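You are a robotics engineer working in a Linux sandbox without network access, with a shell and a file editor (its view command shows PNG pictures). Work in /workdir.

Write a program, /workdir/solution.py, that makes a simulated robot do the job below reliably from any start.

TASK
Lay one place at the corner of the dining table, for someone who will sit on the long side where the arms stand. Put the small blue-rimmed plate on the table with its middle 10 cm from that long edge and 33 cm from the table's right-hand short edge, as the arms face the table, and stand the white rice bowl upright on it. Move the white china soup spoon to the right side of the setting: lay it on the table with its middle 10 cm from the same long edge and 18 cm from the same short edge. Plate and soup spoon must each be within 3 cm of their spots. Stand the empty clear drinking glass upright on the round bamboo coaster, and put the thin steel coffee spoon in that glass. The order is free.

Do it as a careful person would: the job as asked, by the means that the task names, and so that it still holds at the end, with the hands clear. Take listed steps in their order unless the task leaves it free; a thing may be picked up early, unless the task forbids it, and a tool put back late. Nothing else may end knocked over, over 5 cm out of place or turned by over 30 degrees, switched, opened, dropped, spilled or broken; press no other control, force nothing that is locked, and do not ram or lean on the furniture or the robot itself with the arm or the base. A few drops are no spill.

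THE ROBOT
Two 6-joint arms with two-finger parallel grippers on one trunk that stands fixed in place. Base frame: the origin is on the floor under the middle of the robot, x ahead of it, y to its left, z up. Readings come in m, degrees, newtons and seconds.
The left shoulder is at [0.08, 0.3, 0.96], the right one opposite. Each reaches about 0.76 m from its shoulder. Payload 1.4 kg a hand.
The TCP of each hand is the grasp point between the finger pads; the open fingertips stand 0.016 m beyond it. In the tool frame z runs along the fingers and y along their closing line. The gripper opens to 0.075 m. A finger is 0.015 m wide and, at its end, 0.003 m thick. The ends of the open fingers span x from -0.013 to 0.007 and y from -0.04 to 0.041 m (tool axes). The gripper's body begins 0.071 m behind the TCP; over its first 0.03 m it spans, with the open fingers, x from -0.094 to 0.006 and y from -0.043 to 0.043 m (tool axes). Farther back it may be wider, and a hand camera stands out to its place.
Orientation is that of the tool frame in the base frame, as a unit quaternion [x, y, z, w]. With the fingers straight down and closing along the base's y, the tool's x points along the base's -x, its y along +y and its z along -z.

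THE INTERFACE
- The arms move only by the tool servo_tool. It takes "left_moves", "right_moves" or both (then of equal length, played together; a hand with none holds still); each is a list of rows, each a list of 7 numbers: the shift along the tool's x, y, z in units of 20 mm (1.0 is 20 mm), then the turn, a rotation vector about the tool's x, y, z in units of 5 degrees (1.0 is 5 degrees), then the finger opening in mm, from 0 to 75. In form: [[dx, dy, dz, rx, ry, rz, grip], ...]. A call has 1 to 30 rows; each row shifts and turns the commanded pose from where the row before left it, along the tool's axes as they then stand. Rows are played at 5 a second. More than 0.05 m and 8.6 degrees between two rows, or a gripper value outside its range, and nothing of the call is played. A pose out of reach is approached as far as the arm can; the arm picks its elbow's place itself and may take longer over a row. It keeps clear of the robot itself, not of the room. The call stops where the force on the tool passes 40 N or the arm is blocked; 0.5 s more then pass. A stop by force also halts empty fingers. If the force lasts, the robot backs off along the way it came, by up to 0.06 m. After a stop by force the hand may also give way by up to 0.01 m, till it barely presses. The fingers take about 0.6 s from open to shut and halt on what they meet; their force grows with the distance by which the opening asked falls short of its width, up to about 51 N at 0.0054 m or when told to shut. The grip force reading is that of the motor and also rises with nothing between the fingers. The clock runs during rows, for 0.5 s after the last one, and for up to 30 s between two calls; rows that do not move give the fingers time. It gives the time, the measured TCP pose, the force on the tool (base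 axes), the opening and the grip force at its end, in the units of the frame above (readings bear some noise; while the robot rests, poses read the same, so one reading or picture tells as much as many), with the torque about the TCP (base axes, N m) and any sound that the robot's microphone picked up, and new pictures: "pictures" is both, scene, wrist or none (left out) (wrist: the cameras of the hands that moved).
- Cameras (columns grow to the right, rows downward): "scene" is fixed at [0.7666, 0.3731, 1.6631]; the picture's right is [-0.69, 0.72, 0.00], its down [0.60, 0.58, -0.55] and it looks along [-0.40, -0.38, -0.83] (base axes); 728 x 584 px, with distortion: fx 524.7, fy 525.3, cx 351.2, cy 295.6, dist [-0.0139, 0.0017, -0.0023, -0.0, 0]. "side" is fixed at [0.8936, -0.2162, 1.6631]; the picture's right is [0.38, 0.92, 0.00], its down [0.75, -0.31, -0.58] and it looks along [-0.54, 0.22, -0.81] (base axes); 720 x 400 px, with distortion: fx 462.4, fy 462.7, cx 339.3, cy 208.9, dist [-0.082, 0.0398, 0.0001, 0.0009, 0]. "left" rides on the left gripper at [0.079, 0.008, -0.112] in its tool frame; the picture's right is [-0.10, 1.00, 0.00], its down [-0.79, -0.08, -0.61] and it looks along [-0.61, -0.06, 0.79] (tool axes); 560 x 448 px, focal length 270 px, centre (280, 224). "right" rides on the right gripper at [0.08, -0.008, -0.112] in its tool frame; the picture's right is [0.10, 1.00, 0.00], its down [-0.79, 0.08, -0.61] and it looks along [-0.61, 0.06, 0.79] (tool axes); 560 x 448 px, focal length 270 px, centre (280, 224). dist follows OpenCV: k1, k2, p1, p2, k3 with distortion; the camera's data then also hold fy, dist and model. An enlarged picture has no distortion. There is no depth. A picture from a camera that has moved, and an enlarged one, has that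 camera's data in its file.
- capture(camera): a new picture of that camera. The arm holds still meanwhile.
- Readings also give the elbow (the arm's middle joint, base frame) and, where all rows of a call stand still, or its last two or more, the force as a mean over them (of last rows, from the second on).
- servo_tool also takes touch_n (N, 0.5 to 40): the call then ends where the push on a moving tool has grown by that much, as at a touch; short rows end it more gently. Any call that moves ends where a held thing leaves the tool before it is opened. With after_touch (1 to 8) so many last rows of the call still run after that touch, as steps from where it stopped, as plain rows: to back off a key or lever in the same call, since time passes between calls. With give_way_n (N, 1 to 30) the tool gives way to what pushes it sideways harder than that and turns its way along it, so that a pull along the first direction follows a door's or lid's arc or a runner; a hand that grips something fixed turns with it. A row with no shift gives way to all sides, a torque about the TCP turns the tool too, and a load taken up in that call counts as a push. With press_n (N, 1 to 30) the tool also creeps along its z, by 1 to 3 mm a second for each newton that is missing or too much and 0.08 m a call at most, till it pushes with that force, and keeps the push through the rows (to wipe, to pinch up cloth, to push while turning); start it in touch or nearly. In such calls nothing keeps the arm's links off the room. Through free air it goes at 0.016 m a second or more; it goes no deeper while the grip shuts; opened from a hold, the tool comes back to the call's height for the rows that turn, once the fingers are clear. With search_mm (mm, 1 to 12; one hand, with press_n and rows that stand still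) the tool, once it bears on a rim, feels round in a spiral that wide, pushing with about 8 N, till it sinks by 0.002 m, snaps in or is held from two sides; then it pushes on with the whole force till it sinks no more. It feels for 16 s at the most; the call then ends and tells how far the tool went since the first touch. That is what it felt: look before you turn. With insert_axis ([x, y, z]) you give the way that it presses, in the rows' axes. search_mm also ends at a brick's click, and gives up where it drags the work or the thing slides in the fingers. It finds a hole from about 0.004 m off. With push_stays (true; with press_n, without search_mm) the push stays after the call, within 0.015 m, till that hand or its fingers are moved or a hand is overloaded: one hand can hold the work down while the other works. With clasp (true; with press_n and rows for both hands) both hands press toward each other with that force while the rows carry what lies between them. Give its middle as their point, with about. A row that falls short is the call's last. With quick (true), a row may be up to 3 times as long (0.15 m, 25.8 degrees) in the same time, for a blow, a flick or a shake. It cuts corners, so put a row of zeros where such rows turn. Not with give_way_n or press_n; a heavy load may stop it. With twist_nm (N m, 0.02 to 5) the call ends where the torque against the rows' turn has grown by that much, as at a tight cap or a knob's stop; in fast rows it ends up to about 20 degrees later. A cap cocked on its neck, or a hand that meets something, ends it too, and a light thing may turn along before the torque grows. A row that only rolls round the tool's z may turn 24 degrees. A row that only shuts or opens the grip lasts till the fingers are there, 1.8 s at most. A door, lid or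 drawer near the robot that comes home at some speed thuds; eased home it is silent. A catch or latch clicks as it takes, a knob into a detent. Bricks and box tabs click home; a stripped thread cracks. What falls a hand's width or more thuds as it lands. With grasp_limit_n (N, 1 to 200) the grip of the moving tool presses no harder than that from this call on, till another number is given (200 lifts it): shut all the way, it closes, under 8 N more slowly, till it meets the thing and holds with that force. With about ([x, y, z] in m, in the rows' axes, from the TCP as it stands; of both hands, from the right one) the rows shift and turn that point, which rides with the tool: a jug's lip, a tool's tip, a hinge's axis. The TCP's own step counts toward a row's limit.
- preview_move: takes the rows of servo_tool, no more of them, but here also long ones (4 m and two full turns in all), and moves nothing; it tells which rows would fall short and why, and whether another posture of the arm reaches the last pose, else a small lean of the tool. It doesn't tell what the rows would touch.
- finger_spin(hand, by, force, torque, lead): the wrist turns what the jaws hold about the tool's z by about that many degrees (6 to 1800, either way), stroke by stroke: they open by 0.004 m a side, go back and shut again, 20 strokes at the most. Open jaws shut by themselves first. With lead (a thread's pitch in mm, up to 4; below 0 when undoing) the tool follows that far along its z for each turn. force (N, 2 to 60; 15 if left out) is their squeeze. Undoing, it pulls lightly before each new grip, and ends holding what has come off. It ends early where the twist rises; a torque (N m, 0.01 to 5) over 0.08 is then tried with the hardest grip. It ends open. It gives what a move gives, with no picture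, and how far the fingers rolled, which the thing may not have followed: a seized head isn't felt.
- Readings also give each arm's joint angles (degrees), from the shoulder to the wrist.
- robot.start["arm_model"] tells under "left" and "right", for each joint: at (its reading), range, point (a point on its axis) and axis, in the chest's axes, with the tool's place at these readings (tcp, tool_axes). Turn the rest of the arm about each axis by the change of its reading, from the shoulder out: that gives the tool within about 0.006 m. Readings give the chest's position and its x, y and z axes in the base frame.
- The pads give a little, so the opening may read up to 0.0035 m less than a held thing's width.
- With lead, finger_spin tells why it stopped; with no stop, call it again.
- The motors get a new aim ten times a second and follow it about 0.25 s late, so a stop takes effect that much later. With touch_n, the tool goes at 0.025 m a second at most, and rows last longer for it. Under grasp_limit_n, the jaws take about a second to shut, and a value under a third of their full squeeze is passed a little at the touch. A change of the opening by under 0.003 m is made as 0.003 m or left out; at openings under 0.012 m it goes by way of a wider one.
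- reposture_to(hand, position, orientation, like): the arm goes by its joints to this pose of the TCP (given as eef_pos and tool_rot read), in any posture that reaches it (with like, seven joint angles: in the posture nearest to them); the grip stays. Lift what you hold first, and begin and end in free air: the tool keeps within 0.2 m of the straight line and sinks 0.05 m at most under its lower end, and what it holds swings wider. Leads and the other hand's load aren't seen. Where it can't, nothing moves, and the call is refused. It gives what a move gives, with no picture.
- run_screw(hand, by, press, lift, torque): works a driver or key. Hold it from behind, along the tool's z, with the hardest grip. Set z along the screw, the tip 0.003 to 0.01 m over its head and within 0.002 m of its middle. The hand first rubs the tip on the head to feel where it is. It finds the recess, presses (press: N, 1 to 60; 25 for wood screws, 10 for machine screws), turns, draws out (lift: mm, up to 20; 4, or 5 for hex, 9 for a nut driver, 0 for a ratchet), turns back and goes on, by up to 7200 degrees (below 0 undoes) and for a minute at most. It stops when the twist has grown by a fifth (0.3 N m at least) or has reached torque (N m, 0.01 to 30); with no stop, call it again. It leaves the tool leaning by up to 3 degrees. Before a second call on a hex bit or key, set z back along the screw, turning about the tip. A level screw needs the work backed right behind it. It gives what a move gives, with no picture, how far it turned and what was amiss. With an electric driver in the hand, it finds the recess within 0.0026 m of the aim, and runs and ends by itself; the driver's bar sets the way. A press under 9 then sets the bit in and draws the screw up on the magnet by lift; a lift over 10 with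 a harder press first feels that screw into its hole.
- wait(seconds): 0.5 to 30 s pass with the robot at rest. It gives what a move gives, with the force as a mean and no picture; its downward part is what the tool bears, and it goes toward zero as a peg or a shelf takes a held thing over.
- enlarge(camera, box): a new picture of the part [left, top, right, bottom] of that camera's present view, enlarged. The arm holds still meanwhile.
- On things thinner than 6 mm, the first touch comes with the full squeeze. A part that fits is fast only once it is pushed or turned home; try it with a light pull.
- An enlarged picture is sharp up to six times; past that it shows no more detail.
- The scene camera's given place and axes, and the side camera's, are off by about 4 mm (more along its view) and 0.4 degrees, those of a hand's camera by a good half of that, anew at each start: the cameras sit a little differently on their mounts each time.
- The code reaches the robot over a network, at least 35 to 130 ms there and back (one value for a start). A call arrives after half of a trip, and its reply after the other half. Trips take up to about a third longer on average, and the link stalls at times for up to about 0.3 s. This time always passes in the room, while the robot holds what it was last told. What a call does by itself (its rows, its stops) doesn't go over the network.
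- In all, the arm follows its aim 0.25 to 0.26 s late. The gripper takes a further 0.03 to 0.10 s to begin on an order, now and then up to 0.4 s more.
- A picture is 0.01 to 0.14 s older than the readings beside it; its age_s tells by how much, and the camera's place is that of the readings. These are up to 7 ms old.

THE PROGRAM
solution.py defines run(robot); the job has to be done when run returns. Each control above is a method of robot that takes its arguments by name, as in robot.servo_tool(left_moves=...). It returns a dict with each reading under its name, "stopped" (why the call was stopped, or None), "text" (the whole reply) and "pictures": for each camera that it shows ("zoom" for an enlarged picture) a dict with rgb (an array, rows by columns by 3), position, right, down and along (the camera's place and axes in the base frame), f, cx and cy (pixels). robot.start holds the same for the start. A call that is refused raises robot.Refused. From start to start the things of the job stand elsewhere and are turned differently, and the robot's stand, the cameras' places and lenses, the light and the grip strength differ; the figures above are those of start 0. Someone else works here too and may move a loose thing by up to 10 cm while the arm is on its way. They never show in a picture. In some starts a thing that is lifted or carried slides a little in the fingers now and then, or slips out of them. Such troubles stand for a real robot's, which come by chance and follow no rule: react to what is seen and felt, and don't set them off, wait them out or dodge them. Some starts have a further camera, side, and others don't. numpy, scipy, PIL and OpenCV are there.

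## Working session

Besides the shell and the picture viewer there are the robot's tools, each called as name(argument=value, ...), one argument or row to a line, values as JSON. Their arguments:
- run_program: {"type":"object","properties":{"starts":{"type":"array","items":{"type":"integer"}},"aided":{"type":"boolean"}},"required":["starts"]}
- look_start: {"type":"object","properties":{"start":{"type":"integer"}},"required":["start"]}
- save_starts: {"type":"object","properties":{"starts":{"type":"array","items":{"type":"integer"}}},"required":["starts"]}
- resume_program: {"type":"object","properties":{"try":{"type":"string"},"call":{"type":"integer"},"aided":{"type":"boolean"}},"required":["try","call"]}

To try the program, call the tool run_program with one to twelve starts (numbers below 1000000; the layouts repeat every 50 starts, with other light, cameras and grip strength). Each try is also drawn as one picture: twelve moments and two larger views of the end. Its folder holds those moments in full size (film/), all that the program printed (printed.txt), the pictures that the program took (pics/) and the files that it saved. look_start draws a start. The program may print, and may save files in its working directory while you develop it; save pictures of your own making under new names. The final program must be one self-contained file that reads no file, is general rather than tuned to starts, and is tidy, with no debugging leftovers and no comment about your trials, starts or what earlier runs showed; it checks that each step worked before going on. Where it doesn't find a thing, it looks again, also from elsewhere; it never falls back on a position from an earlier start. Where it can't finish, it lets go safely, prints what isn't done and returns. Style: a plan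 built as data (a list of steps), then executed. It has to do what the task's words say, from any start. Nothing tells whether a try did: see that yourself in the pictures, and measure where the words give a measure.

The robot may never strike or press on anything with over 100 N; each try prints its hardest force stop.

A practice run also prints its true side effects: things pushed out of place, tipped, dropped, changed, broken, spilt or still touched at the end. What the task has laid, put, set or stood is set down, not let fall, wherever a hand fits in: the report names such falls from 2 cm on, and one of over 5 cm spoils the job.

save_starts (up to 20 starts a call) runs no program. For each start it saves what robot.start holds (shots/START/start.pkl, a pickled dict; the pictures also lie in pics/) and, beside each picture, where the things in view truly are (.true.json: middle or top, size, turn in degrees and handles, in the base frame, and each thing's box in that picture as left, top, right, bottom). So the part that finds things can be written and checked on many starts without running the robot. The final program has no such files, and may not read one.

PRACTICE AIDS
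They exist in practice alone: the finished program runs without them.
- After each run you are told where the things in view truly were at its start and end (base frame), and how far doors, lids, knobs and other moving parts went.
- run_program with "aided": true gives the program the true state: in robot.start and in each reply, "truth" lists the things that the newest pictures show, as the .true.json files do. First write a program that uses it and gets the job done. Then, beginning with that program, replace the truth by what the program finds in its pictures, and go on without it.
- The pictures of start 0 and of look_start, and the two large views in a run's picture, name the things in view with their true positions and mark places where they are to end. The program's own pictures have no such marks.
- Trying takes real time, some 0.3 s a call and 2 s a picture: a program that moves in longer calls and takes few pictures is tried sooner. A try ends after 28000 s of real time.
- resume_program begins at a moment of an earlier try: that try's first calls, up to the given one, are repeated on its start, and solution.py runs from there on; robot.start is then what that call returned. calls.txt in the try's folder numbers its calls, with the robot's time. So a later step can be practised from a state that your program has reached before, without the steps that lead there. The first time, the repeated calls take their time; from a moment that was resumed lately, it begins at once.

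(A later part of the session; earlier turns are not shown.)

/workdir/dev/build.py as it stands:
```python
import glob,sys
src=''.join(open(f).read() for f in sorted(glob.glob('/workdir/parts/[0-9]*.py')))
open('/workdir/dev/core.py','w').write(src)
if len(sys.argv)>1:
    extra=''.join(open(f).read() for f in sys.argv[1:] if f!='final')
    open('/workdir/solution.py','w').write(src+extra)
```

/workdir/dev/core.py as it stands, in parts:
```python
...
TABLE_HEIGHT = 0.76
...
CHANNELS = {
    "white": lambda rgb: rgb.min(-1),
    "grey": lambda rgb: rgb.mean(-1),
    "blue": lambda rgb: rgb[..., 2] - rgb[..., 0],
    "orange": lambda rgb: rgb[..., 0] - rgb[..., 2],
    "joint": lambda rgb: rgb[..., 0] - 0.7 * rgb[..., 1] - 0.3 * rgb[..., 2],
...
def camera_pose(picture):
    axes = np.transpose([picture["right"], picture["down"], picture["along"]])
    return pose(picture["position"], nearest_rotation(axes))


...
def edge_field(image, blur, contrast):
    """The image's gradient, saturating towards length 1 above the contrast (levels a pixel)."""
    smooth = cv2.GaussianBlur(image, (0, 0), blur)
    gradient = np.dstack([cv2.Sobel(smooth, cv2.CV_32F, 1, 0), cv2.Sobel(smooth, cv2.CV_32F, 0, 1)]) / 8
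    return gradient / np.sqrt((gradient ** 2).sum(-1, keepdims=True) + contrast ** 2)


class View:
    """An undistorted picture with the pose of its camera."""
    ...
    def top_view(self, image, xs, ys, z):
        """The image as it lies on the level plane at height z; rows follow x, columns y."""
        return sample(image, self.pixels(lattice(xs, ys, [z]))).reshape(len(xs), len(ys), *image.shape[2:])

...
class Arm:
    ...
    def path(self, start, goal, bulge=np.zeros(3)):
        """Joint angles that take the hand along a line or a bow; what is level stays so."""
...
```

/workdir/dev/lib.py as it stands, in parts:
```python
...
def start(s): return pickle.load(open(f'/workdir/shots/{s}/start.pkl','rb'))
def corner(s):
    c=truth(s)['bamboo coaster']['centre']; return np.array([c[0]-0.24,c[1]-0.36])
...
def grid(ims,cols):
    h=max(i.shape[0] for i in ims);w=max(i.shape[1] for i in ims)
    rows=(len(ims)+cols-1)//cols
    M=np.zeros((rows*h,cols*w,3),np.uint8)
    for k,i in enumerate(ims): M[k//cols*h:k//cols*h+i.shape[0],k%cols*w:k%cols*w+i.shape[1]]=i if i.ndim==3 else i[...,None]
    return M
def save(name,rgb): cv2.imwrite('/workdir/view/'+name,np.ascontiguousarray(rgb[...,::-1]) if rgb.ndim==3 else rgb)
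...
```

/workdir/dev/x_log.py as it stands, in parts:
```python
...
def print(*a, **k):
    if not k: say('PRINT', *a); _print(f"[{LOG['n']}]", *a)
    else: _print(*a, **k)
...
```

```bash
cd /workdir && wc -l parts/* && cat parts/2_view*
```

```text
  109 parts/1_base.py
  172 parts/2_view.py
  226 parts/3_things.py
   84 parts/4_linkage.py
   46 parts/5_hand.py
  186 parts/6_arm.py
  123 parts/7_scene.py
  238 parts/8_planner.py
  259 parts/9_job.py
 1443 total
# ---------------------------------------------------------------------------------------------
# Pictures, and where they were taken from
# ---------------------------------------------------------------------------------------------

CHANNELS = {
    "white": lambda rgb: rgb.min(-1),
    "grey": lambda rgb: rgb.mean(-1),
    "blue": lambda rgb: rgb[..., 2] - rgb[..., 0],
    "orange": lambda rgb: rgb[..., 0] - rgb[..., 2],
    "joint": lambda rgb: rgb[..., 0] - 0.7 * rgb[..., 1] - 0.3 * rgb[..., 2],
}


def camera_pose(picture):
    axes = np.transpose([picture["right"], picture["down"], picture["along"]])
    return pose(picture["position"], nearest_rotation(axes))


def sample(image, pixels):
    """The image's values at the pixels (..., 2); zero outside it."""
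    flat = np.clip(pixels, -9, 9999).astype(np.float32).reshape(-1, 2)
    rows = np.resize(flat, (-(-len(flat) // 1024), 1024, 2))
    values = cv2.remap(image, rows, None, cv2.INTER_LINEAR)
    return values.reshape((-1,) + image.shape[2:])[:len(flat)].reshape(pixels.shape[:-1] + image.shape[2:])


def edge_field(image, blur, contrast):
    """The image's gradient, saturating towards length 1 above the contrast (levels a pixel)."""
    smooth = cv2.GaussianBlur(image, (0, 0), blur)
    gradient = np.dstack([cv2.Sobel(smooth, cv2.CV_32F, 1, 0), cv2.Sobel(smooth, cv2.CV_32F, 0, 1)]) / 8
    return gradient / np.sqrt((gradient ** 2).sum(-1, keepdims=True) + contrast ** 2)


class View:
    """An undistorted picture with the pose of its camera."""

    def __init__(self, picture, where):
        self.pose = where
        self.focal = np.array([picture["f"], picture.get("fy", picture["f"])])
        self.centre = np.array([picture["cx"], picture["cy"]]) - 0.5
        self.rgb = picture["rgb"].astype(np.float32)
        self.clear = np.ones(self.rgb.shape[:2], np.float32)
        if "dist" in picture:
            lens = np.diag([*self.focal, 1.0])
            lens[:2, 2] = self.centre
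            self.rgb, self.clear = (cv2.undistort(image, lens, np.array(picture["dist"], float))
                                    for image in (self.rgb, self.clear))
            self.clear = cv2.erode(np.floor(self.clear + 0.01), np.ones((7, 7)))
        self._edges = {}

    def pixels(self, points, where=None):
        where = self.pose if where is None else where
        local = (points - where[..., None, :3, 3]) @ where[..., :3, :3]
        return local[..., :2] / np.maximum(local[..., 2:], 1e-4) * self.focal + self.centre

    def distance(self, point):
        return length(point - self.pose[:3, 3])

    def hide(self, points):
        """Leaves out the part of the picture that a body with these corners covers."""
        hull = cv2.convexHull(np.clip(self.pixels(points), -5000, 5000).astype(np.int32))
        cv2.fillConvexPoly(self.clear, hull, 0)
        cv2.polylines(self.clear, [hull], True, 0, 7)

    def edges(self, channel, blur, contrast):
        key = channel, blur, contrast
        if key not in self._edges:
            self._edges[key] = edge_field(CHANNELS[channel](self.rgb), blur, contrast) * self.clear[..., None]
        return self._edges[key]

    def top_view(self, image, xs, ys, z):
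        """The image as it lies on the level plane at height z; rows follow x, columns y."""
        return sample(image, self.pixels(lattice(xs, ys, [z]))).reshape(len(xs), len(ys), *image.shape[2:])

    @cached_property
    def joints(self):
        """How much each pixel looks like a thin orange tile joint."""
        orange = cv2.GaussianBlur(CHANNELS["joint"](self.rgb), (0, 0), 0.8)
        disc = cv2.getStructuringElement(cv2.MORPH_ELLIPSE, (15, 15))
        return cv2.morphologyEx(orange, cv2.MORPH_TOPHAT, disc) * self.clear


def joint_lines():
    """Points on the tile joints of the table's near part, and the joints' directions there."""
    places = FIRST_JOINT + TILE_PITCH * np.arange(6)
    long = lattice(places[:3], np.arange(0.006, 1.1, 0.007), [0])
    short = lattice(np.arange(0.006, 0.56, 0.007), places, [0])
    return np.vstack([long, short]), np.repeat([[0, 1, 0], [1, 0, 0]], [len(long), len(short)], axis=0)


def find_corner(views):
    """The table's near right corner (x, y), from views whose poses are in the base frame."""
    step = 0.002
    xs, ys = np.arange(0.1, 1.0, step), np.arange(-0.8, 0.7, step)
    joints, borders = np.zeros((2, len(xs), len(ys))), np.zeros((2, len(xs), len(ys)))
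    for view in views:
        seen = cv2.erode(np.floor(view.top_view(view.clear, xs, ys, TABLE_HEIGHT) + 0.01), np.ones((9, 9)))
        ridge = np.clip(view.top_view(view.joints, xs, ys, TABLE_HEIGHT) / 25, 0, 1)
        warmth = edge_field(view.top_view(CHANNELS["orange"](view.rgb), xs, ys, TABLE_HEIGHT), 2, 2)
        for axis, along in enumerate([(41, 1), (1, 41)]):
            line = cv2.blur(ridge * seen, along)
            joints[axis] += line - cv2.blur(line, (15, 15))
            borders[axis] += warmth[..., 1 - axis] * seen

    def beyond(image, axis, reach):
        """At each cell, the mean of the image from there on along the axis."""
        size = (int(reach / step), 1) if axis else (1, int(reach / step))
        return cv2.blur(image, size, anchor=(0, 0), borderType=cv2.BORDER_CONSTANT)

    score = 0
    for axis, reach in enumerate([0.7, 0.3]):
        lines = cv2.GaussianBlur(beyond(joints[axis], 1 - axis, reach), (0, 0), 1.5)
        score = score + beyond(borders[axis], 1 - axis, reach)
        for k in range(-1, 2 + axis):
            offset = round((FIRST_JOINT + k * TILE_PITCH) / step)
            score = score + np.roll(lines, -offset, axis) * (1 if k >= 0 else -1)
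    i, j = np.unravel_index(score[:len(xs) // 2, :len(ys) // 2].argmax(), (len(xs) // 2, len(ys) // 2))
    return np.array([xs[i], ys[j]])


def register(view, spread, farthest):
    """Fits the view's pose to the tile joints up to a distance.

    spread is the covariance of the present pose's error. Returns the change of the pose, the
    covariance that remains and the number of joint points that fit.
    """
    points, directions = joint_lines()
    margin, distance = np.abs(view.pixels(points) - view.centre) - view.centre, view.distance(points)
    keep = (margin < 30).all(1) & (distance > 0.07) & (distance < farthest)
    points, directions, distance = points[keep], directions[keep], distance[keep]
    if len(points) < 2:
        return np.zeros(6), spread, 0
    first, root = view.pose, np.linalg.cholesky(spread)

    guesses = np.random.default_rng(0).normal(0, 1.3, (8000, 6)) @ root.T
    ridge = cv2.GaussianBlur(np.clip(view.joints - 8, 0, 20), (0, 0), 3)
    change = guesses[np.argmax(sample(ridge, view.pixels(points[::2], nudged(first, guesses))) @ (1 / distance[::2]))]

    def misfit(change):
        return ((view.pixels(points[found], nudged(first, change)) - seen) * normals[found]).sum(1)

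    def residuals(change):
        error = misfit(change)
        return np.r_[np.sign(error) * scale * np.sqrt(np.log1p((error / scale) ** 2)), np.linalg.solve(root, change)]

    for span in (10, 5, 3):
        now = nudged(first, change)
        pixels = view.pixels(points, now)
        normals = unit(view.pixels(points + 1e-3 * directions, now) - pixels)[:, ::-1] * [-1, 1]
        steps = np.arange(-span - 5, span + 5.1, 0.5)
        across = pixels[:, None] + steps[:, None] * normals[:, None]
        profiles = sample(view.joints, across)
        best = np.where(np.abs(steps) <= span, profiles, 0).argmax(1)
        peak = profiles[np.arange(len(points)), best]
        found = (peak > 14) & (sample(view.clear, across).min(1) > 0.5)
        weights = np.maximum(profiles - peak[:, None] / 2, 0) * (np.abs(steps - steps[best, None]) <= 6)
        offsets = weights[found] @ steps / weights[found].sum(1)
        seen, scale = pixels[found] + offsets[:, None] * normals[found], max(0.5, span / 8)
        solution = least_squares(residuals, change, x_scale=np.sqrt(np.diag(spread)))
        change = solution.x
    return change, inverse(solution.jac.T @ solution.jac), int((np.abs(misfit(change)) < 1).sum())


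def fixed_views(pictures, corner):
    """Views of the fixed cameras in the table frame, each fitted to the tile joints."""
    views = {}
    for name, picture in pictures.items():
        view = views[name] = View(picture, pose([*-corner, -TABLE_HEIGHT]) @ camera_pose(picture))
        view.pose = nudged(view.pose, register(view, np.diag([0.008] * 3 + [0.01] * 3) ** 2, 3.0)[0])
    return views
```

```bash
cd /workdir && cat parts/1_base* && cat dev/t_corner.py && cat dev/lib.py && ls shots shots/2021 shots/2021/pics
```

```text
import itertools
from collections import Counter
from dataclasses import dataclass, replace
from functools import cached_property

import cv2
import numpy as np
from scipy.fft import fft2, ifft2
from scipy.optimize import least_squares
from scipy.spatial.transform import Rotation

# The table: its height, and its tile joints (first one from each edge, then their pitch).
TABLE_HEIGHT = 0.76
FIRST_JOINT, TILE_PITCH = 0.12, 0.195
WORK_AREA = ((-0.02, 0.33), (-0.02, 0.85))
UP = np.array([0.0, 0.0, 1.0])


class Trouble(Exception):
    """A part of the work could not be carried through."""


# ---------------------------------------------------------------------------------------------
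# Geometry. Poses are 4 x 4 matrices, single or stacked.
# ---------------------------------------------------------------------------------------------

def pose(position=(0, 0, 0), rotation=np.eye(3)):
    position, rotation = np.asarray(position, float), np.asarray(rotation, float)
    out = np.zeros(np.broadcast_shapes(position.shape[:-1], rotation.shape[:-2]) + (4, 4))
    out[..., :3, :3], out[..., :3, 3], out[..., 3, 3] = rotation, position, 1
    return out


def rotation(vector):
    vector = np.asarray(vector, float)
    return Rotation.from_rotvec(vector.reshape(-1, 3)).as_matrix().reshape(vector.shape + (3,))


def turn(axis, degrees):
    return rotation(np.radians(degrees)[..., None] * np.eye(3)["xyz".index(axis)])


def aimed(azimuth, tilt, roll=0):
    """The tool's axes with its fingers tilted from straight down toward the azimuth, then rolled."""
    return turn("z", azimuth) @ turn("y", 180 - tilt) @ turn("z", roll)


def rotation_between(a, b):
    """The rotation vector, in the common frame, that turns pose a's axes into pose b's."""
    return Rotation.from_matrix(b[..., :3, :3] @ np.swapaxes(a[..., :3, :3], -1, -2)).as_rotvec()


def difference(a, b):
    """The change that nudges pose a into pose b."""
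    return np.concatenate([(b - a)[..., :3, 3], rotation_between(a, b)], -1)


def nudged(base, change):
    """The pose shifted by change[:3] and turned about its own origin by change[3:]."""
    change = np.asarray(change, float)
    return pose(base[..., :3, 3] + change[..., :3], rotation(change[..., 3:]) @ base[..., :3, :3])


def shifted(base, shift):
    return pose(base[..., :3, 3] + shift, base[..., :3, :3])


def place(poses, points):
    """Points (m, 3) of a body at each of the poses."""
    return points @ np.swapaxes(poses[..., :3, :3], -1, -2) + poses[..., None, :3, 3]


def inverse(poses):
    return np.linalg.inv(poses)


def heading(vector):
    return np.degrees(np.arctan2(vector[..., 1], vector[..., 0]))


def length(vector):
    return np.linalg.norm(vector, axis=-1)


def unit(vector):
    return vector / (length(vector)[..., None] + 1e-12)


def lattice(*axes):
    return np.stack(np.meshgrid(*axes, indexing="ij"), -1).reshape(-1, len(axes))


def nearest_rotation(matrix):
    u, _, v = np.linalg.svd(np.asarray(matrix, float))
    return u @ v


def polyline(corners, spacing):
    corners = np.asarray(corners, float)
    legs = [np.linspace(a, b, int(np.ceil(length(b - a) / spacing)), endpoint=False)
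            for a, b in zip(corners, corners[1:])]
    return np.vstack(legs + [corners[-1:]])


def ring(radius, z, count=48, start=0, end=360):
    angle = np.radians(np.linspace(start, end, count + 1))
    return np.c_[np.c_[np.cos(angle), np.sin(angle)] * radius, np.full(count + 1, z)]


import sys,time; sys.path.insert(0,'/workdir/dev')
import lib
from core import *
np.set_printoptions(precision=1,suppress=True,linewidth=200)
E=[];N=[]
for s in range(40):
    d=lib.start(s); c=lib.corner(s); P={k:p for k,p in d['pictures'].items() if k in('scene','side')}
    assert all(p['model']=='radial' for p in P.values())
    t=time.time()
    for ks in(['scene'],['side'],['scene','side']):
        e=(find_corner([View(P[k],camera_pose(P[k])) for k in ks])-c)*1e3; E.append(e)
        if abs(e).max()>16: print(s,ks,e)
    for k in P:
        v=View(P[k],pose([*-c,-.76])@camera_pose(P[k])); p0=v.pose
        cov,n=register(v,np.diag([0.008] * 3 + [0.01] * 3) ** 2,(10,5,3),3); N.append(np.r_[n,(v.pose-p0)[:3,3]*1e3,np.degrees(rotation_between(p0,v.pose)),np.sqrt(np.diag(cov))[:3]*1e3])
print(np.std(E,0),time.time()-t); N=np.array(N); print(N.min(0),N.mean(0),N.std(0),sep='\n')
import json,glob,os,pickle,numpy as np,cv2
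from scipy.spatial.transform import Rotation as Rot
def truth(s):
    T={}
    for f in sorted(glob.glob(f'/workdir/shots/{s}/pics/*.true.json')):
        for t in json.load(open(f))['things']:
            T.setdefault(t['name'],t)
    return T
def start(s): return pickle.load(open(f'/workdir/shots/{s}/start.pkl','rb'))
def corner(s):
    c=truth(s)['bamboo coaster']['centre']; return np.array([c[0]-0.24,c[1]-0.36])
def project(p,X):
    R=np.array([p['right'],p['down'],p['along']],float); u,_,v=np.linalg.svd(R); R=u@v
    c=(np.asarray(X)-np.array(p['position']))@R.T
    z=np.maximum(c[...,2],1e-3); x=c[...,0]/z; y=c[...,1]/z
    if 'dist' in p:
        k1,k2,p1,p2,k3=p['dist']; r2=x*x+y*y; g=1+k1*r2+k2*r2**2+k3*r2**3
        x,y=x*g+2*p1*x*y+p2*(r2+2*x*x),y*g+p1*(r2+2*y*y)+2*p2*x*y
    return np.stack([x*p['f']+p['cx']-.5,y*p.get('fy',p['f'])+p['cy']-.5],-1)
def ortho(p,x0,x1,y0,y1,res,z=0.76):
    xs=np.arange(x0,x1,res); ys=np.arange(y0,y1,res)
    X=np.stack(np.broadcast_arrays(xs[:,None],ys[None,:],z),-1)
    uv=project(p,X).astype(np.float32)
    return cv2.remap(p['rgb'],uv[...,0],uv[...,1],cv2.INTER_LINEAR)
def grid(ims,cols):
    h=max(i.shape[0] for i in ims);w=max(i.shape[1] for i in ims)
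    rows=(len(ims)+cols-1)//cols
    M=np.zeros((rows*h,cols*w,3),np.uint8)
    for k,i in enumerate(ims): M[k//cols*h:k//cols*h+i.shape[0],k%cols*w:k%cols*w+i.shape[1]]=i if i.ndim==3 else i[...,None]
    return M
def save(name,rgb): cv2.imwrite('/workdir/view/'+name,np.ascontiguousarray(rgb[...,::-1]) if rgb.ndim==3 else rgb)
def loadpic(path):
    p=json.load(open(path[:-4]+'.json')); p['rgb']=cv2.imread(path)[...,::-1].copy(); return p
shots:
0
1
10
1002
100868
1059
11
12
12001
13
14
15
150
16
17
18
19
2
20
20060
2021
21
22
23
24
25
251
26
27
28
29
3
30
30161
31
32
33
34
35
352
36
37
38
39
4
40262
453
5
50363
554
6
60464
655
7
70565
756
8
80666
857
9
900969
90767
958

shots/2021:
pics
start.pkl

shots/2021/pics:
000_left.json
000_left.png
000_left.true.json
000_right.json
000_right.png
000_right.true.json
000_scene.json
000_scene.png
000_scene.true.json
000_side.json
000_side.png
000_side.true.json
```

```bash
cd /workdir && python -c "
import sys; sys.path.insert(0,'dev')
import lib,cv2
d=lib.start(2021)
print(lib.corner(2021))
lib.save('g.png',lib.grid([d['pictures'][k]['rgb'] for k in ('scene','side','left','right')],2))
"; cat parts/7_scene.py parts/9_job.py
```

```text
[ 0.31 -0.28]
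# ---------------------------------------------------------------------------------------------
# What is known about the table
# ---------------------------------------------------------------------------------------------

SUPPORTS = {"glass": "coaster", "bowl": "plate"}
FARTHEST_SHIFT = 0.13
# Obstacles are upright cylinders (x, y, radius, top). Beyond the coaster, the table is
# taken by other things, and farther back by tall ones.
TABLE = np.array([(0, 0, 9, 0)])
FAR_SIDE = np.array([(9.297, 0.4, 9, 0.07), (9.42, 0.4, 9, 0.25)])
ANYTHING = np.array([(0, 0, 9, GLASS_RIM + COASTER_TOP)])


def columns(name, where):
    own = SHAPES[name].columns
    tops = place(where, own[:, [0, 1, 3]])
    return np.c_[tops[:, :2], own[:, 2], tops[:, 2]]


def apart(a, b):
    return length((a - b)[..., :2, 3])


def surroundings(where, reach):
    return where[:3, 3] + lattice([-reach, reach], [-reach, reach], [0, 0.1])


class Scene:
    """The arms, the fixed cameras and the things' poses, all in the table frame."""

    def __init__(self, robot):
        self.robot = robot
        pictures = {name: picture for name, picture in robot.start["pictures"].items() if name in ("scene", "side")}
        corner = find_corner([View(picture, camera_pose(picture)) for picture in pictures.values()])
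        self.cameras = fixed_views(pictures, corner)
        self.arms = [Arm(robot, side, pose([*-corner, -TABLE_HEIGHT])) for side in ("left", "right")]
        self.things, self.tries = {}, Counter()
        self.spoon_over_glass = False    # whether the coffee spoon was there when a hand last had it

    def zoom(self, points=lattice([-0.01, 0.33], [-0.01, 0.78], [0, 0.1])):
        """New views from the fixed cameras, enlarged to just hold the points."""
        views = []
        for name, camera in self.cameras.items():
            pixels, size = camera.pixels(points), np.array(camera.clear.shape[::-1])
            low, high = np.clip(pixels.min(0), 0, size - 40), np.clip(pixels.max(0), 40, size)
            box = [int(value) for value in (*low, *high)]
            views.append(View(self.robot.enlarge(camera=name, box=box)["pictures"]["zoom"], camera.pose))
        return views

    def obstacles(self, *without):
        """The room that the other things take. A spoon that stands in the glass goes with it."""
        return np.vstack([FAR_SIDE] + [columns(name, where) for name, where in self.things.items()
                                       if name not in without and not (on_end(where) and "glass" in without)])

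    def forget(self, name):
        self.things = {other: where for other, where in self.things.items()
                       if other != name and not (on_end(where) and name == "glass")}

    def grounded(self, name, where):
        """The pose at the height of what lies under it."""
        support = SUPPORTS.get(name)
        if support is None:
            return where
        on_it = support in self.things and apart(where, self.things[support]) < SHAPES[support].columns[0, 2]
        return pose([*where[:2, 3], SHAPES[support].floor if on_it else 0], where[:3, :3])

    def shows(self, name, views):
        """Whether one of the views shows the thing where it should be."""
        return sighting(shape_at(name, self.things[name]), views, self.things[name]) is not None

    def confirm(self, name, views):
        """The same, and the thing's pose is refined."""
        where = sighting(shape_at(name, self.things[name]), views, self.things[name])
        if where is not None:
            self.things[name] = self.grounded(name, where)
        return where is not None

    def find(self, name, views, rest=pose()):
        """The pose at which the views agree in showing the thing, lying as in the rest pose, or None."""
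        shape = shape_at(name, rest)
        alike = [where for other, where in self.things.items() if other != name and not SHAPES[other].round]
        guesses = proposals(shape, views, rest, 6)
        if name in SUPPORTS:
            guesses += proposals(shape, views, pose(SHAPES[SUPPORTS[name]].floor * UP), 3)
        best, most = None, 0
        for guess in guesses:
            where = refine(shape, views, self.grounded(name, guess))
            scores = evidence(shape, views, where)
            if not shape.round and any(apart(where, other) < 0.025 for other in alike):
                continue
            if sum(scores) > most and np.mean(scores[:2]) > shape.sure + 0.17 and np.mean(scores) > 0.8 * shape.sure:
                best, most = where, sum(scores)
        return best

    def seek_missing(self, views):
        for name in SHAPES:
            if name in self.things:
                continue
            where = self.find(name, views)
            if where is None and name == "coffee spoon" and self.spoon_over_glass and "glass" in self.things:
                where = self.find_in_glass(views)
            if where is None and name == "coffee spoon" and self.tries[name]:
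                where = self.find(name, views, ON_ITS_BACK)
            if where is not None:
                self.things[name] = where

    def notice_moves(self, views):
        """Whether the views show a thing in a new place. A hidden one counts as unmoved."""
        for name, before in list(self.things.items()):
            if on_end(before) or self.shows(name, views):
                continue
            where = self.find(name, views)
            if where is not None and apart(where, before) < FARTHEST_SHIFT:
                self.things[name] = where
                return True
        return False

    def find_in_glass(self, views):
        """The pose at which the views show the coffee spoon leaning in the glass, or None."""
        score, handle = leaning_match(views, pose(self.things["glass"][:3, 3]))
        return handle @ pose(0.075 * UP, turn("y", 90)) if score > HANDLE.sure else None


# ---------------------------------------------------------------------------------------------
# Handling the things
# ---------------------------------------------------------------------------------------------

# Where the hands look from (x, y, azimuth, tilt): at first, and if that has not been enough.
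LOOKOUTS = [{"left": [(0.03, 0.6, -10, 20), (0.06, 0.48, -35, 50)], "right": [(0.03, 0.1, 10, 20), (0.06, 0.24, 35, 50)]},
            {"left": [(0.1, 0.68, 0, 35), (0, 0.46, -30, 25)], "right": [(0.1, 0.06, 10, 35), (0, 0.26, 30, 25)]}]
EMPTY = 0.0005
MOST_TRIES, MOST_STRETCHES = 7, 16


def travel(arm, goal, obstacles, pace=BRISK):
    for leg in route(arm, goal, obstacles):
        arm.follow(leg[1:], pace)


def park(scene, arm):
    """Takes the open hand up and out of the cameras' way."""
    outward = 22 if arm.side == "left" else -22
    goal = pose(arm.base + turn("z", outward) @ [0.27, 0, 0.1], aimed(outward, 20))
    if length((arm.hand - goal)[:3, 3]) < 0.02:
        return
    rises = shifted(arm.hand, np.outer(np.arange(0.13 - arm.hand[2, 3], 0.005, -0.01), UP))
    rises = [rise for rise in rises if arm.margin(rise) > 0]
    if rises:
        arm.go(rises[0], STEADY)
    arm.opening = FULLY_OPEN
    travel(arm, goal, np.vstack([scene.obstacles(), ANYTHING]))


def look_from_above(scene, arm, lookouts):
    views = []
    for x, y, azimuth, tilt in lookouts:
        travel(arm, pose([x, y, 0.19], aimed(azimuth, tilt)), np.vstack([scene.obstacles(), ANYTHING]))
        views.append(arm.look())
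    park(scene, arm)
    return views


def survey(scene):
    """Sees whether all things are where they should be, and seeks those that are not."""
    views = scene.zoom()
    for name, where in list(scene.things.items()):
        if not on_end(where) and not scene.confirm(name, views):
            scene.forget(name)
    from_hands = []
    for lookouts in LOOKOUTS:
        if len(scene.things) < len(SHAPES):
            from_hands += [view for arm in scene.arms for view in look_from_above(scene, arm, lookouts[arm.side])]
            scene.seek_missing(scene.zoom() + from_hands)


def feel_hold(arm):
    if arm.width < GRIPS[arm.load.name].widths[0]:
        raise Trouble(f"the {arm.load.name} has slipped from the hand")


def follow_slide(arm, fixed_views):
    """Looks whether the load has slid between the fingers. If it has, the hand makes up for it."""
    feel_hold(arm)
    views = [arm.look()], fixed_views
    expected, grip = arm.hand @ inverse(arm.load.hand), slid_grip(arm.load.name, views, arm.hand, arm.load.hand)
    if grip is not None:
        arm.load.hand = grip
        arm.go(expected @ grip)
    return grip is not None


def take(scene, move):
    arm, name, grips = move.arm, move.name, GRIPS[move.name]
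    grip, way_out = grips.hands[move.grip], grips.exits[move.grip]
    scene.tries.update([name, (name, arm.side, move.grip)])
    arm.grip(grips.opening)
    travel(arm, move.source @ shifted(grip, way_out), scene.obstacles())
    if not scene.confirm(name, [arm.look()] + scene.zoom(surroundings(move.source, 0.1))):
        raise Trouble(f"the {name} is no longer in its place")
    source = pose(scene.things[name][:3, 3], (move.source if SHAPES[name].round else scene.things[name])[:3, :3])
    arm.load = Load(name, move.grip, grip, source)
    near = source @ shifted(grip, 0.6 * way_out)
    arm.go(near)
    arm.settle(near)
    if not scene.shows(name, [arm.look()]) and not scene.shows(name, scene.zoom(surroundings(source, 0.1))):
        raise Trouble(f"the {name} is no longer in its place")
    arm.go(shifted(source @ grip, -grips.press * UP))
    arm.grip(0, grasp_limit_n=grips.squeeze)
    scene.forget(name)
    if not grips.widths[0] <= arm.width <= grips.widths[1]:
        raise Trouble(f"the fingers have not closed on the {name} as they should")
    arm.load.weight = grips.weight
    above = shifted(source @ grip, HOVER * UP)
    arm.go(above)
    arm.settle(above, 0.004)


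def let_go(scene, arm):
    """Opens the hand and backs it away from the thing."""
    grips, load = GRIPS[arm.load.name], arm.load
    if load.name == "coffee spoon" and "glass" in scene.things:
        where = arm.hand @ inverse(load.hand)
        scene.spoon_over_glass = on_end(where) and apart(where, scene.things["glass"]) < 2 * GLASS_RADIUS
    arm.relax()
    arm.grip(grips.opening)
    arm.load = None
    arm.go(shifted(arm.hand, (arm.hand @ inverse(load.hand))[:3, :3] @ grips.exits[load.grip]))


def set_down(scene, arm, target):
    """Lowers the thing until it sinks no more, and lets it go."""
    arm.go(shifted(target @ arm.load.hand, -0.002 * UP))
    for _ in range(6):
        if arm.press(0.01) < 0.0055:
            break
    if not on_end(target):
        scene.things[arm.load.name] = target
    let_go(scene, arm)


def put(scene, arm, target, places):
    """Carries the load stretch by stretch, by a new route if it slides or a thing is moved, and sets it down."""
    above, stretches = shifted(target, places.drop * UP), None
    for _ in range(MOST_STRETCHES):
        views = scene.zoom()
        slid, moved = follow_slide(arm, views), scene.notice_moves(views)
        if moved and not still_fits(scene, arm, target, places):
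            raise Trouble(f"the place for the {arm.load.name} has changed")
        if stretches is None or slid or moved:
            legs = route(arm, above @ arm.load.hand, scene.obstacles())
            stretches = [part for leg in legs for part in np.array_split(leg[1:], len(leg) // 25 + 1)]
        if not stretches:
            arm.settle(above @ arm.load.hand)
            feel_hold(arm)
            return set_down(scene, arm, target)
        arm.follow(stretches.pop(0), STEADY)
    raise Trouble(f"the {arm.load.name} keeps sliding in the hand")


def put_aside(scene, arm):
    """Puts the load on a free place or, if that has failed twice, straight down."""
    load = arm.load
    load.attempts += 1
    if load.attempts <= 2:
        places = spare_places(scene, load.name, load.origin)
        put(scene, arm, places.poses[put_costs(scene, arm, load.name, places)[:, load.grip].argmin()], places)
    else:
        below = shifted(arm.hand @ inverse(load.hand), np.outer(np.arange(0, -0.4, -0.002), UP))
        room = gap(thing_balls(load.name), below, np.vstack([scene.obstacles(), TABLE]))
        set_down(scene, arm, below[np.argmax(room < 0.002)])


def free_hand(scene, arm):
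    if arm.load and arm.load.weight and arm.width > EMPTY:
        put_aside(scene, arm)
    elif arm.load:
        let_go(scene, arm)
    park(scene, arm)


# ---------------------------------------------------------------------------------------------
# The plan
# ---------------------------------------------------------------------------------------------

@dataclass
class Lay:
    """Lay the thing on the table with its middle at the spot, pointing away from the edge."""
    name: str
    spot: tuple
    support = None

    def __str__(self):
        return f"lay the {self.name} {100 * self.spot[0]:.0f} cm and {100 * self.spot[1]:.0f} cm from the edges"

    def places(self, scene):
        headings = np.arange(-180, 180, 6)
        costs = np.zeros(len(headings)) if SHAPES[self.name].round else np.abs(headings) / 60
        return Places(turned_about(pose([*self.spot, 0]), headings), costs)

    def holds(self, scene):
        return apart(scene.things[self.name], pose([*self.spot, 0])) < 0.018


@dataclass
class Stand:
    """Stand the thing upright in the middle of the support."""
    name: str
    support: str

    def __str__(self):
        return f"stand the {self.name} on the {self.support}"

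    def places(self, scene):
        middle = pose([*scene.things[self.support][:2, 3], SHAPES[self.support].floor])
        return Places(turned_about(middle, np.arange(0, 360, 6)), np.zeros(60), self.support)

    def holds(self, scene):
        return apart(scene.things[self.name], scene.things[self.support]) < 0.013


@dataclass
class Insert:
    """Put the spoon into the support, its bowl down and its handle leaning away from the hand."""
    name: str
    support: str

    def __str__(self):
        return f"put the {self.name} in the {self.support}"

    def places(self, scene):
        headings, leans = lattice(np.arange(0, 360, 6), [-12, -6, 0, 6, 12]).T
        roll = 0 if on_its_back(scene.things[self.name]) else 180
        tips = np.c_[-0.04 * np.sin(np.radians(leans)), np.zeros(len(leans)), np.full(len(leans), GLASS_FLOOR)]
        poses = turned_about(pose(scene.things[self.support][:3, 3]), headings) \
            @ pose(tips, turn("y", 90 + leans) @ turn("x", roll)) @ pose([-0.075, 0, -0.003])
        return Places(poses, (12 - leans) / 20, self.support, GLASS_RIM - GLASS_FLOOR + 0.035)

    def holds(self, scene):
        return on_end(scene.things[self.name])


PLAN = [
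    Stand("glass", "coaster"),
    Insert("coffee spoon", "glass"),
    Lay("soup spoon", (0.10, 0.18)),
    Lay("plate", (0.10, 0.33)),
    Stand("bowl", "plate"),
]


def in_view(scene, step):
    return all(name in scene.things for name in (step.name, step.support) if name)


def open_steps(scene):
    return [step for step in PLAN if not (in_view(scene, step) and step.holds(scene))]


def next_move(scene):
    """The move for the first open step that can be done, else one that makes room for a step."""
    steps = open_steps(scene)
    ready = [step for step in steps if in_view(scene, step) and scene.tries[step.name] < MOST_TRIES
             and step.support not in [other.name for other in steps]]
    moves = (planner(scene, step.name, step.places(scene)) for planner in (plan_move, clear_the_way) for step in ready)
    return next(filter(None, moves), None)


def run(robot):
    scene = Scene(robot)
    for rounds_left in range(25, -3, -1):
        try:
            for arm in scene.arms:
                free_hand(scene, arm)
            survey(scene)
            move = next_move(scene) if rounds_left > 0 else None
            if move is None:
                break
            take(scene, move)
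            put(scene, move.arm, move.target, move.places)
        except (Trouble, robot.Refused) as trouble:
            print(trouble)
    print("\n".join(f"Not done: {step}" for step in open_steps(scene)) or "The place is laid.")
```

View /workdir/view/g.png

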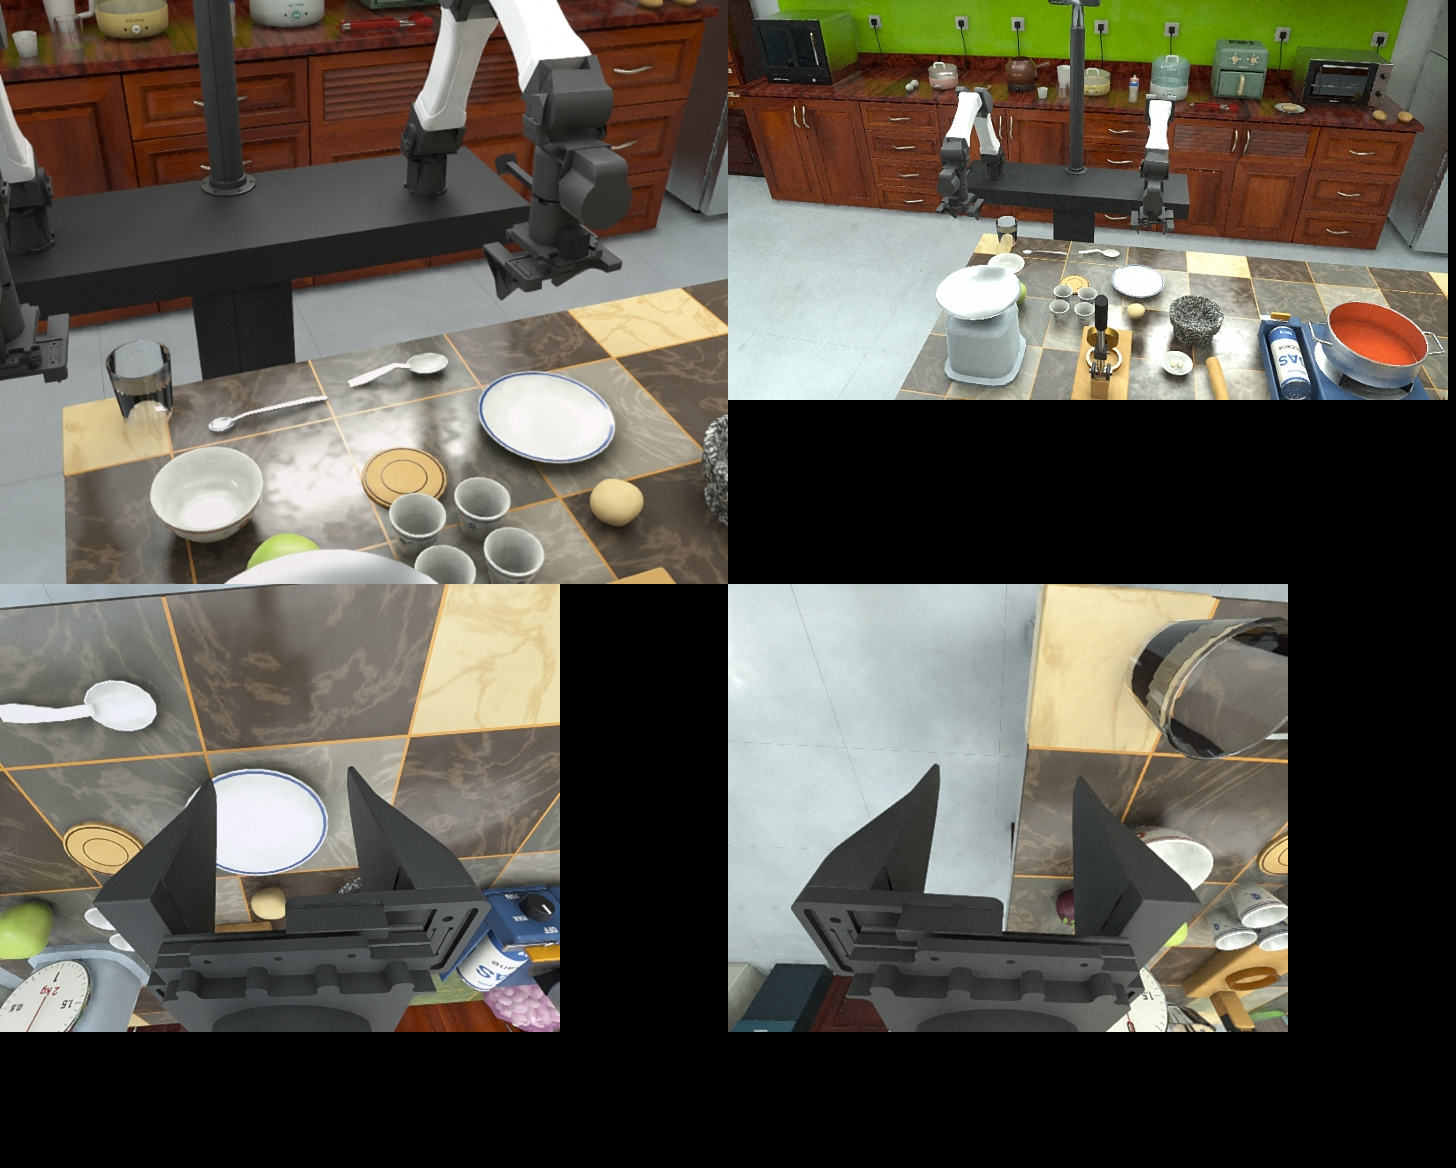

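```bash
cd /workdir && python dev/build.py && cat > dev/t_corner.py <<'EOF'
import sys,time,os; sys.path.insert(0,'/workdir/dev')
import lib
from core import *
np.set_printoptions(precision=2,suppress=True,linewidth=200)
def parts(views):
    step = 0.002
    xs, ys = np.arange(0.1, 1.0, step), np.arange(-0.8, 0.7, step)
    joints, borders = np.zeros((2, len(xs), len(ys))), np.zeros((2, len(xs), len(ys)))
    for view in views:
        seen = cv2.erode(np.floor(view.top_view(view.clear, xs, ys, TABLE_HEIGHT) + 0.01), np.ones((9, 9)))
        ridge = np.clip(view.top_view(view.joints, xs, ys, TABLE_HEIGHT) / 25, 0, 1)
        warmth = edge_field(view.top_view(CHANNELS["orange"](view.rgb), xs, ys, TABLE_HEIGHT), 2, 2)
        for axis, along in enumerate([(41, 1), (1, 41)]):
            line = cv2.blur(ridge * seen, along)
            joints[axis] += line - cv2.blur(line, (15, 15))
            borders[axis] += warmth[..., 1 - axis] * seen
    return xs,ys,joints,borders
d=lib.start(2021); P={k:p for k,p in d['pictures'].items() if k in('scene','side')}
ims=[]
for k in P:
    v=View(P[k],camera_pose(P[k]))
    xs,ys,j,b=parts([v])
    ims+= [v.top_view(v.rgb,xs,ys,.76).astype(np.uint8), np.clip(128+250*np.dstack([j[0],j[1],j[1]]),0,255).astype(np.uint8), np.clip(128+127*np.dstack([b[0],b[1],b[1]]),0,255).astype(np.uint8)]
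lib.save('g.png',cv2.resize(lib.grid(ims,3),None,fx=.7,fy=.7,interpolation=cv2.INTER_AREA))
EOF
python dev/t_corner.py
```

```text
(no output)
```

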